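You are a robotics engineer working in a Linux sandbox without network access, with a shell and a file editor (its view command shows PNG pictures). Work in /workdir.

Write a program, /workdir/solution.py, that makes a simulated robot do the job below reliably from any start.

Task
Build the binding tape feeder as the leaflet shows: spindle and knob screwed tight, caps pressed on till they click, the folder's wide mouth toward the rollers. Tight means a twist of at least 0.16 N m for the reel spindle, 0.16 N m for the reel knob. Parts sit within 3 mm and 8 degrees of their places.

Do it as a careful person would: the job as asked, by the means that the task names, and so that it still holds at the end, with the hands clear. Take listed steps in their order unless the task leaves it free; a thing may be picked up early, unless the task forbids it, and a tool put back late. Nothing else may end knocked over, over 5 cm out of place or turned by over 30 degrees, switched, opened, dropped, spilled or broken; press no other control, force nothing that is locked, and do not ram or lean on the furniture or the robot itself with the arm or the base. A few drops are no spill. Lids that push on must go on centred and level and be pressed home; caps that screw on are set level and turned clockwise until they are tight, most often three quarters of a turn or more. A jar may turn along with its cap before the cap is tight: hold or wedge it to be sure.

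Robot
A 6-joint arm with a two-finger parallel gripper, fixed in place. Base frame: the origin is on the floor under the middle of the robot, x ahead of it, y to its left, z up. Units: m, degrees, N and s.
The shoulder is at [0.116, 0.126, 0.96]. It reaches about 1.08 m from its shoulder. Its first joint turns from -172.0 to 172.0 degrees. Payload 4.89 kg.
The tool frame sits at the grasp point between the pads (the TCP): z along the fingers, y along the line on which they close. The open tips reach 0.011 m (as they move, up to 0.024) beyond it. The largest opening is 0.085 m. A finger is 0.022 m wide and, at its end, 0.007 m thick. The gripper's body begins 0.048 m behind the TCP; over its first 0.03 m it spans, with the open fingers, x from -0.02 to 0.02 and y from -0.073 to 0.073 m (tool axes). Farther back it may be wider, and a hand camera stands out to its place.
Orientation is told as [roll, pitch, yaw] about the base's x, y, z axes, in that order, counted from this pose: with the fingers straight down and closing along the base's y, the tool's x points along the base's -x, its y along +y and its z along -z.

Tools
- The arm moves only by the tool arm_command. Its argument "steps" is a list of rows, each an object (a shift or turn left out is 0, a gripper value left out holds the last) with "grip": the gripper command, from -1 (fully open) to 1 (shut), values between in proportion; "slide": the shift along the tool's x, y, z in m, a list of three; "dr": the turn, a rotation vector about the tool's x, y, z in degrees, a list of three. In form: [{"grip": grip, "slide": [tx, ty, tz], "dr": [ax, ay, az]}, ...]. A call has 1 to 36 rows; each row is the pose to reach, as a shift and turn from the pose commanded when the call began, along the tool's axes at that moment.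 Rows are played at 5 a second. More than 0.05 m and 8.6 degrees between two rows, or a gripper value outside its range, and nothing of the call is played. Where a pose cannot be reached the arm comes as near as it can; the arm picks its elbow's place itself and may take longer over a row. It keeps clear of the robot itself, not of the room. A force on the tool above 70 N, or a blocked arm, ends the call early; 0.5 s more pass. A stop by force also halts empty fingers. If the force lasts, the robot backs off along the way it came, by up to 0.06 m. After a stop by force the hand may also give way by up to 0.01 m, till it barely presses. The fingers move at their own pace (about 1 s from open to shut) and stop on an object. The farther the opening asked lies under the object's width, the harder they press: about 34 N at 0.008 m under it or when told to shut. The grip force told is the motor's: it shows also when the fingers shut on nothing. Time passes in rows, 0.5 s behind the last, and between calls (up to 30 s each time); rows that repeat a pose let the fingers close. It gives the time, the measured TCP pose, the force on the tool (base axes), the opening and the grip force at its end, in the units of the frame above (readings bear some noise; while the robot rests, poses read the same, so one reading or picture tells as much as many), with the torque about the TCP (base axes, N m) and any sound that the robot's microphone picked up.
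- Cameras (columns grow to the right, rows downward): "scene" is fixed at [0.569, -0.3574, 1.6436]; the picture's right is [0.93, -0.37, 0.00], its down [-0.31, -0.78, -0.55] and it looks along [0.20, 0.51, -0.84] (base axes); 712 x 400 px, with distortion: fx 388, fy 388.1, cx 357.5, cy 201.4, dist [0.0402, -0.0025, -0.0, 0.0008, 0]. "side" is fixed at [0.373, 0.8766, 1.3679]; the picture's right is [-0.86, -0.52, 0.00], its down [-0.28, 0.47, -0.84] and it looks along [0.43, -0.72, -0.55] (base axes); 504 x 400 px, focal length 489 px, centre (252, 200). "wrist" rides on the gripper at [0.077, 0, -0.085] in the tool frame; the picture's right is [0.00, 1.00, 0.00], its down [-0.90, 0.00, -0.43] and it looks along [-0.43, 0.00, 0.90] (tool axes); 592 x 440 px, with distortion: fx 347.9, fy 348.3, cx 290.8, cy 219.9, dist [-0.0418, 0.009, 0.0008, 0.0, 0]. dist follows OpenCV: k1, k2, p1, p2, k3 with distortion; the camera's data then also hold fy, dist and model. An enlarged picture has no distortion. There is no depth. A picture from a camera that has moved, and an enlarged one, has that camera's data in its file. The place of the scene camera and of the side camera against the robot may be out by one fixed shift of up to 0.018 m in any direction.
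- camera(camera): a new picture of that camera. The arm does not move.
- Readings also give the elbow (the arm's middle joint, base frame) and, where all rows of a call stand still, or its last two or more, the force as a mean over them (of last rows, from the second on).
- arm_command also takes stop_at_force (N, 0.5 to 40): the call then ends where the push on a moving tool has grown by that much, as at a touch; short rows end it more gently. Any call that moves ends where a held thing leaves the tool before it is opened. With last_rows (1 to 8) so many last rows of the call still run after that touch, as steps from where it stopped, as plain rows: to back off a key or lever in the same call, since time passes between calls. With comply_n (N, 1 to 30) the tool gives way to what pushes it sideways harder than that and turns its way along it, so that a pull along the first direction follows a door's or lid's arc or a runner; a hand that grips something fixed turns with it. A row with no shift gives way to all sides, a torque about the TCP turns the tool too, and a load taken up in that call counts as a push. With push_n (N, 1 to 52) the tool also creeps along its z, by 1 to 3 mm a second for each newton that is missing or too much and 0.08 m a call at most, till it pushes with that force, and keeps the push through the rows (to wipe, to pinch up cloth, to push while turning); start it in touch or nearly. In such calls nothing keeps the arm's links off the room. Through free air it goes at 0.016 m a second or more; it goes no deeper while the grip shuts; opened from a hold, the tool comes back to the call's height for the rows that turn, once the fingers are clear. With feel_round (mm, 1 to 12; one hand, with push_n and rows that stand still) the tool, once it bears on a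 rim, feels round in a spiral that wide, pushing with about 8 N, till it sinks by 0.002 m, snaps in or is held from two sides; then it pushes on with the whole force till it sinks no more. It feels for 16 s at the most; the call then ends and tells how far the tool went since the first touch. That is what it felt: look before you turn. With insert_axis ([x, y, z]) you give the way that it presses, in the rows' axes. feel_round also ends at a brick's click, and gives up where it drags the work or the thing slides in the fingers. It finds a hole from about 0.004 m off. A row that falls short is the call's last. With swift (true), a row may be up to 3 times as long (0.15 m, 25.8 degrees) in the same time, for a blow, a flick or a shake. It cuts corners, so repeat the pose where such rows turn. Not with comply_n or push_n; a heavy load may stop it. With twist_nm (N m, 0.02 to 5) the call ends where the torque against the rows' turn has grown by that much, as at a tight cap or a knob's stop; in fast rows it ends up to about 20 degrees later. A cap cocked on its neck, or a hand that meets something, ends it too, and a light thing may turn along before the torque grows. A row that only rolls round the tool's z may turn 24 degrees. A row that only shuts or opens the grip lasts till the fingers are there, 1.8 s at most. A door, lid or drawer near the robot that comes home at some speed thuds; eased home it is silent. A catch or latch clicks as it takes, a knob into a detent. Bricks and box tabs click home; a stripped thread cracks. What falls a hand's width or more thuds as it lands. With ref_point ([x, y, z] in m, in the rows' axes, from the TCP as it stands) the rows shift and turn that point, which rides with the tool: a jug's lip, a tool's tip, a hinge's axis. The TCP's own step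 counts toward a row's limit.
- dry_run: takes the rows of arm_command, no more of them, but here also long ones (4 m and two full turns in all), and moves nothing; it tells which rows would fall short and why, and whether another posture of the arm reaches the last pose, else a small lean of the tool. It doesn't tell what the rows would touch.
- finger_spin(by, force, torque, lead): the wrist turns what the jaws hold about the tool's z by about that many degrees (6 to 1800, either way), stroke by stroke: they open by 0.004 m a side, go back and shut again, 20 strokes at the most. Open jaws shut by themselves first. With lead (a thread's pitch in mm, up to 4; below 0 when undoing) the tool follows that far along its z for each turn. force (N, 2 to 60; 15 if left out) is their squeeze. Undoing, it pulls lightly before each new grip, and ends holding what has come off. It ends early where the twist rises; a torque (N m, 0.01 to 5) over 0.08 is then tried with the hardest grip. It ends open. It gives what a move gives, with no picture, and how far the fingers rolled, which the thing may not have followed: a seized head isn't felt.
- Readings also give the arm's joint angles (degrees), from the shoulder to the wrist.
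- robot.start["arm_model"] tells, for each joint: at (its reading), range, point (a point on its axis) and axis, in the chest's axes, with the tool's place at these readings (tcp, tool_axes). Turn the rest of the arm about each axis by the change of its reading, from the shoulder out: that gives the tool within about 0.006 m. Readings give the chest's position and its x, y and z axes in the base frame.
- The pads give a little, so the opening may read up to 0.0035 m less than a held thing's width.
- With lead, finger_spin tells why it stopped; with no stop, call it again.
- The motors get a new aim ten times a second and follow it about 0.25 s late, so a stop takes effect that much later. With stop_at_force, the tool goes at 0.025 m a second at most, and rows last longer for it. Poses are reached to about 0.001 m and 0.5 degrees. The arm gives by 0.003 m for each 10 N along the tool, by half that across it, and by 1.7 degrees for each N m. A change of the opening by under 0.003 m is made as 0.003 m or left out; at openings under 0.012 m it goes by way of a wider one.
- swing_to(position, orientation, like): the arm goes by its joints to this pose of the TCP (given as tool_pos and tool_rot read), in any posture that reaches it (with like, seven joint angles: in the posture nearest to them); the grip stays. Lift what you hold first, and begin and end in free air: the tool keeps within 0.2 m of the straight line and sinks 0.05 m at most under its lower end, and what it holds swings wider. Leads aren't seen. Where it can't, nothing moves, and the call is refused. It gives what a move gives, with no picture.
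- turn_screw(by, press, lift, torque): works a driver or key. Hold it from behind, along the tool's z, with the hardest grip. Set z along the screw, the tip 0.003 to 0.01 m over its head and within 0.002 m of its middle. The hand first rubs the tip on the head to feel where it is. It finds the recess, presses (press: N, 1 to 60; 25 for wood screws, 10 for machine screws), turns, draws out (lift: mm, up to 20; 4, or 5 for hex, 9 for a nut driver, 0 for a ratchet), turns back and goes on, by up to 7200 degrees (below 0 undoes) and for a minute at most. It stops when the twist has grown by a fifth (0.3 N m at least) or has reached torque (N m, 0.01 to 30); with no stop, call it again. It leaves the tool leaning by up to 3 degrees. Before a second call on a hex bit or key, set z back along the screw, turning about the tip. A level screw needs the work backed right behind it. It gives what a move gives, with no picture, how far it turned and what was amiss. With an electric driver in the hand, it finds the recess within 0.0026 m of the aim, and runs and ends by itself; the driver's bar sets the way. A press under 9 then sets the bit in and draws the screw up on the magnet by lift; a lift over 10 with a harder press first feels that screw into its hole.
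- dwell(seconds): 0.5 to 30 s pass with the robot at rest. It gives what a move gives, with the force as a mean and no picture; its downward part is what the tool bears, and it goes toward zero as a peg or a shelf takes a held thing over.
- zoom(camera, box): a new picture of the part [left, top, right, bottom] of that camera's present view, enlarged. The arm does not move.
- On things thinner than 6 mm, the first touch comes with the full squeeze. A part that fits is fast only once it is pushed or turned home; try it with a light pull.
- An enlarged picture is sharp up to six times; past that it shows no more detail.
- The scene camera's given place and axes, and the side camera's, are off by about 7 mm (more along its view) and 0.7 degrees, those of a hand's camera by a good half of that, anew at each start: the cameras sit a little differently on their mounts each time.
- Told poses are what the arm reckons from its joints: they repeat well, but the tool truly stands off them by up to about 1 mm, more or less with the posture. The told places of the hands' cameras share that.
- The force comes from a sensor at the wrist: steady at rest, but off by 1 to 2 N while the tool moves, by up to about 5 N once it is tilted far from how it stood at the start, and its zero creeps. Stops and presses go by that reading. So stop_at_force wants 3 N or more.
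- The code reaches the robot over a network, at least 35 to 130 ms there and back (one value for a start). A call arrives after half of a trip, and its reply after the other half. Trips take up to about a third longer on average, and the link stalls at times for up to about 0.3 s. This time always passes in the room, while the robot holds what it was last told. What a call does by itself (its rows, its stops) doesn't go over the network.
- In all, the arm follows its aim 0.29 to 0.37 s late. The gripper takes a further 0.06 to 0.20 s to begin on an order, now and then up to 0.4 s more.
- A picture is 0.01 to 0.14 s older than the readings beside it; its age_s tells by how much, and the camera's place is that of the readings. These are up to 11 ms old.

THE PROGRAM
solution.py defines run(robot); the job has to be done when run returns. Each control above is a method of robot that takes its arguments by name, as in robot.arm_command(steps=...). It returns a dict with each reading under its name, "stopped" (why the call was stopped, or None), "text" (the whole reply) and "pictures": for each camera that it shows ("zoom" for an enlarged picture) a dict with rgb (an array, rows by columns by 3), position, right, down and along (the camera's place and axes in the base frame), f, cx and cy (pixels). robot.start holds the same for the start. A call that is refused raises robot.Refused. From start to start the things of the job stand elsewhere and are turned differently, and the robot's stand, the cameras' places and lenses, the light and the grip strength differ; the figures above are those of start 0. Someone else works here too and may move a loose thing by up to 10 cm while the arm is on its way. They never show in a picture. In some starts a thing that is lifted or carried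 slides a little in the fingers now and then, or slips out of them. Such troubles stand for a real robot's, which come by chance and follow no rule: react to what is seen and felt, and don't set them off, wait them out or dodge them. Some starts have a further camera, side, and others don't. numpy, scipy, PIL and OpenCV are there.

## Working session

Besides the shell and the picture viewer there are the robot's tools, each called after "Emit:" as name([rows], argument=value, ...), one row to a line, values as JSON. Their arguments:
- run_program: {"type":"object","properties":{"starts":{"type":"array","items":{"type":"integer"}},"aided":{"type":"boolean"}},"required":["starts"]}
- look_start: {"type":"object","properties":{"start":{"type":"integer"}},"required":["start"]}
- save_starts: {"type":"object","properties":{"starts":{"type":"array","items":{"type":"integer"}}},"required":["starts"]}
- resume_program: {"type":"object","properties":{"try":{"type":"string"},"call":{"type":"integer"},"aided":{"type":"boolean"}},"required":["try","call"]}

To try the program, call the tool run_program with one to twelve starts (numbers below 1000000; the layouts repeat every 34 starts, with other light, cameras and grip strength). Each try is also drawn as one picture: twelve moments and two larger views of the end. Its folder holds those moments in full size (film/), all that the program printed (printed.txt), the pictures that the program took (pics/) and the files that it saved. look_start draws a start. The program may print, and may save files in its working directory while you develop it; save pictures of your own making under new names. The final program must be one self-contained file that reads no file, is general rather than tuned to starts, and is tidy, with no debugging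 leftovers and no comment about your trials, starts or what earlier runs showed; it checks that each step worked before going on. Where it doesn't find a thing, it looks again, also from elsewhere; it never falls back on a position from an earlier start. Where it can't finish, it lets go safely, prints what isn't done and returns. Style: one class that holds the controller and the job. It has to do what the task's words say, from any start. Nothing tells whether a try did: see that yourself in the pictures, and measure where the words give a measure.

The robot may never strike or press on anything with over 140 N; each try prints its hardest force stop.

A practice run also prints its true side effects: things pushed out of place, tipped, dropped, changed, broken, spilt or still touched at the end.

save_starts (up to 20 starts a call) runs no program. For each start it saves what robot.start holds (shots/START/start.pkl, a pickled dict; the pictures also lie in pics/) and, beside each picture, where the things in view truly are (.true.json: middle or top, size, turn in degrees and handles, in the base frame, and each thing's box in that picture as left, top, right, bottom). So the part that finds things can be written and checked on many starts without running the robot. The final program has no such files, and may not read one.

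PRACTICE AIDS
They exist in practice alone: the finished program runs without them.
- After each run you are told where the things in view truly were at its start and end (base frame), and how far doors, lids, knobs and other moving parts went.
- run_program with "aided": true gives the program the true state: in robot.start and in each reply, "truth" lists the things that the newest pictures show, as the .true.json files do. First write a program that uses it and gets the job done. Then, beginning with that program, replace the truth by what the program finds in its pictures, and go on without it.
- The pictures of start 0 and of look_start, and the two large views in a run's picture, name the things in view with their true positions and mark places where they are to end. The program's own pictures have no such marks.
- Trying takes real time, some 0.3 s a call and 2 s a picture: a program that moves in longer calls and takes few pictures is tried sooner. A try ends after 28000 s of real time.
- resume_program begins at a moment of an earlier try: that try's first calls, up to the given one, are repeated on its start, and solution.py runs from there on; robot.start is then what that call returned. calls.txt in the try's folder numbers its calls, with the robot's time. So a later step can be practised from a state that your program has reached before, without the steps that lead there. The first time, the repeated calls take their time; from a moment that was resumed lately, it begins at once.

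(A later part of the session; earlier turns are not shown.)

View /workdir/dev/trouble.png

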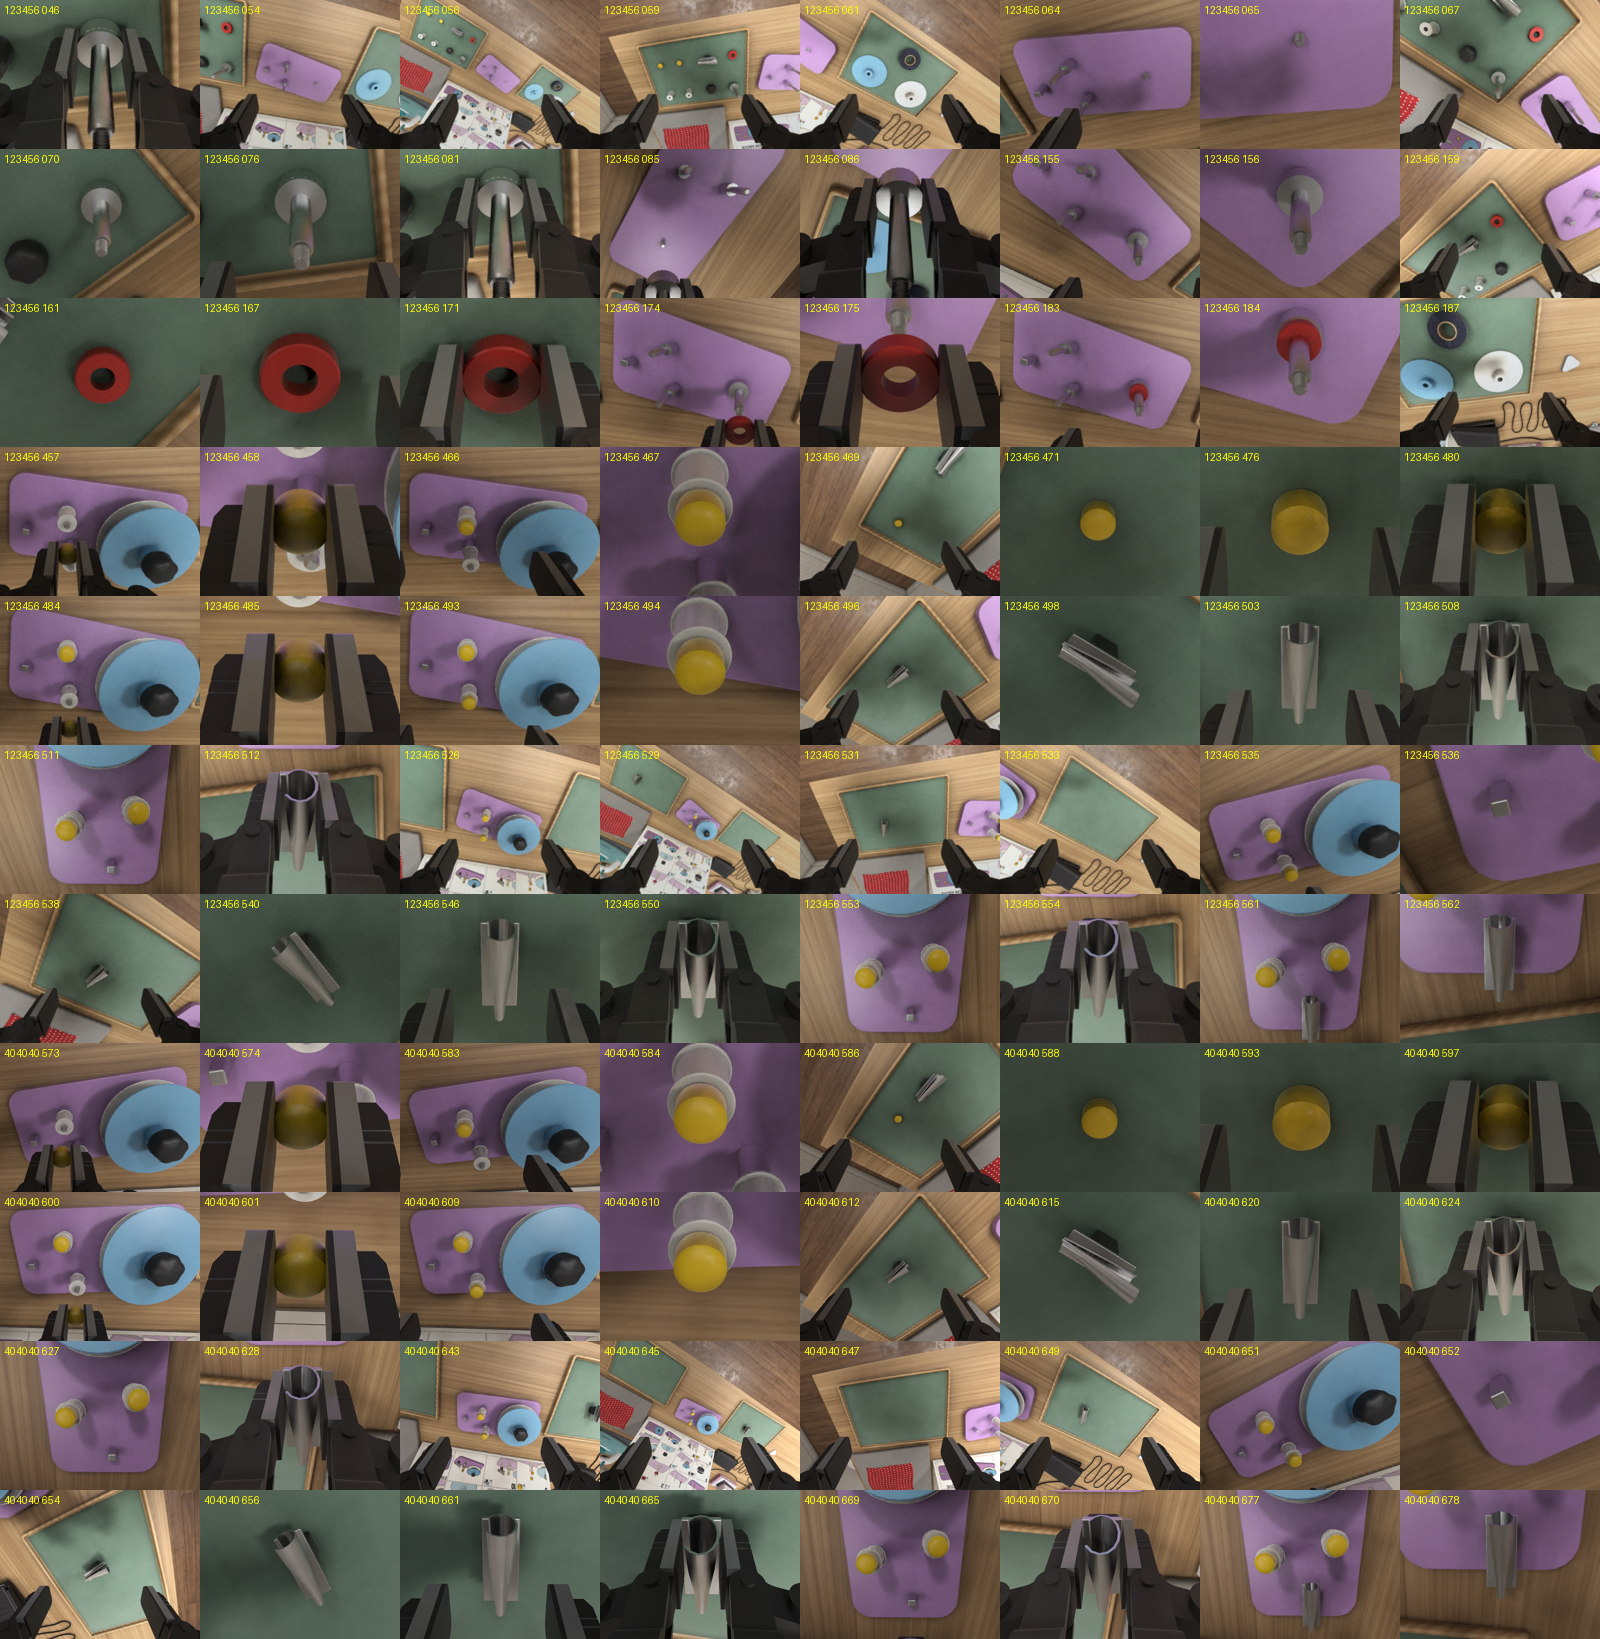

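```bash
cd /workdir/dev; python3 - <<'E'
import numpy as np
D={1001:((800,115,-85),[(796,167)],[(780,73),(829,89)],(815,29,-86)),
2345:((887,119,-86),[(882,171),(883,171)],[(866,78),(915,93)],(901,33,-86)),
31337:((797,202,-92),[(798,255),(798,254)],[(822,174),(771,164),(771,163)],(802,116,-92)),
77777:((909,109,-96),[(915,161),(914,161)],[(932,78),(881,72)],(908,22,-97)),
123456:((869,168,-100),[(878,219),(878,220),(877,220)],[(838,133),(889,136),(890,136)],(861,82,-100)),
250013:((925,115,-100),[(934,166),(934,165),(933,165),(933,166)],[(945,82),(894,79),(946,83)],(918,28,-100)),
404040:((900,171,-86),[(896,223),(895,223)],[(879,129),(928,145)],(915,85,-86)),
555555:((858,209,-83),[(852,261),(852,260)],[(839,166),(887,184),(839,167)],(876,124,-83)),
654321:((822,165,-104),[(834,215),(835,215),(835,216)],[(841,131),(790,131),(789,131)],(809,78,-104)),
777001:((887,119,-86),[(882,171),(883,171)],[(865,77),(914,93),(866,77),(915,93)],(901,33,-86)),
888888:((885,75,-90),[(885,127),(884,127)],[(862,35),(911,47),(861,35)],(894,-12,-90)),
999331:((928,70,-92),[(930,121),(929,121),(929,122),(930,122)],[(903,31),(954,41),(903,30)],(934,-18,-91))}
for s,(b,st,pins,f) in D.items():
    a=np.radians(b[2]);R=np.array([[np.cos(a),-np.sin(a)],[np.sin(a),np.cos(a)]])
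    L=lambda p:(np.array(p[:2])-b[:2])@R
    e1=max(np.linalg.norm(L(p)-(-52,0)) for p in st)
    e2=max(min(np.linalg.norm(L(p)-q) for q in((40,-24),(28,26))) for p in pins)
    print(s,'stack %.1f pins %.1f folder %.1f mm, %d deg'%(e1,e2,np.linalg.norm(L(f)-(87,8)),f[2]-b[2]))
E
cd /workdir; cmp solution.py runs/028_start1001/solution.py && cmp solution.py runs/026_start20/solution.py && echo "solution.py is the validated file"; cat runs/02[678]_*/printed.txt | sed 's/the [a-z ]* \(is no longer\|has slid\)/X \1/; s/The [a-z]* is tight/tight/' | sort | uniq -c; grep -n 'open(\|sys\.\|truth\|note(' solution.py
```

```text
1001 stack 0.6 pins 0.8 folder 0.6 mm, -1 deg
2345 stack 1.4 pins 0.6 folder 0.2 mm, 0 deg
31337 stack 1.3 pins 1.3 folder 1.2 mm, 0 deg
77777 stack 0.6 pins 0.4 folder 0.4 mm, -1 deg
123456 stack 1.3 pins 0.7 folder 1.3 mm, 0 deg
250013 stack 1.6 pins 1.2 folder 0.2 mm, 0 deg
404040 stack 1.4 pins 0.4 folder 1.0 mm, 0 deg
555555 stack 0.7 pins 0.6 folder 0.7 mm, 0 deg
654321 stack 0.7 pins 1.4 folder 0.7 mm, 0 deg
777001 stack 1.4 pins 0.9 folder 0.2 mm, 0 deg
888888 stack 1.0 pins 1.0 folder 1.0 mm, 0 deg
999331 stack 1.3 pins 1.0 folder 1.3 mm, 1 deg
solution.py is the validated file
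     11 Setback: X has slid in the fingers.
     13 Setback: X is no longer where it was.
      2 Setback: the folder doesn't go down on its post.
      1 Setback: the spindle slipped out of the fingers.
      1 Setback: the views of the base don't agree.
     26 The feeder is built.
     11 tight at 0.26 N m.
     18 tight at 0.27 N m.
     15 tight at 0.28 N m.
      5 tight at 0.29 N m.
      2 tight at 0.30 N m.
      1 tight at 0.31 N m.
```

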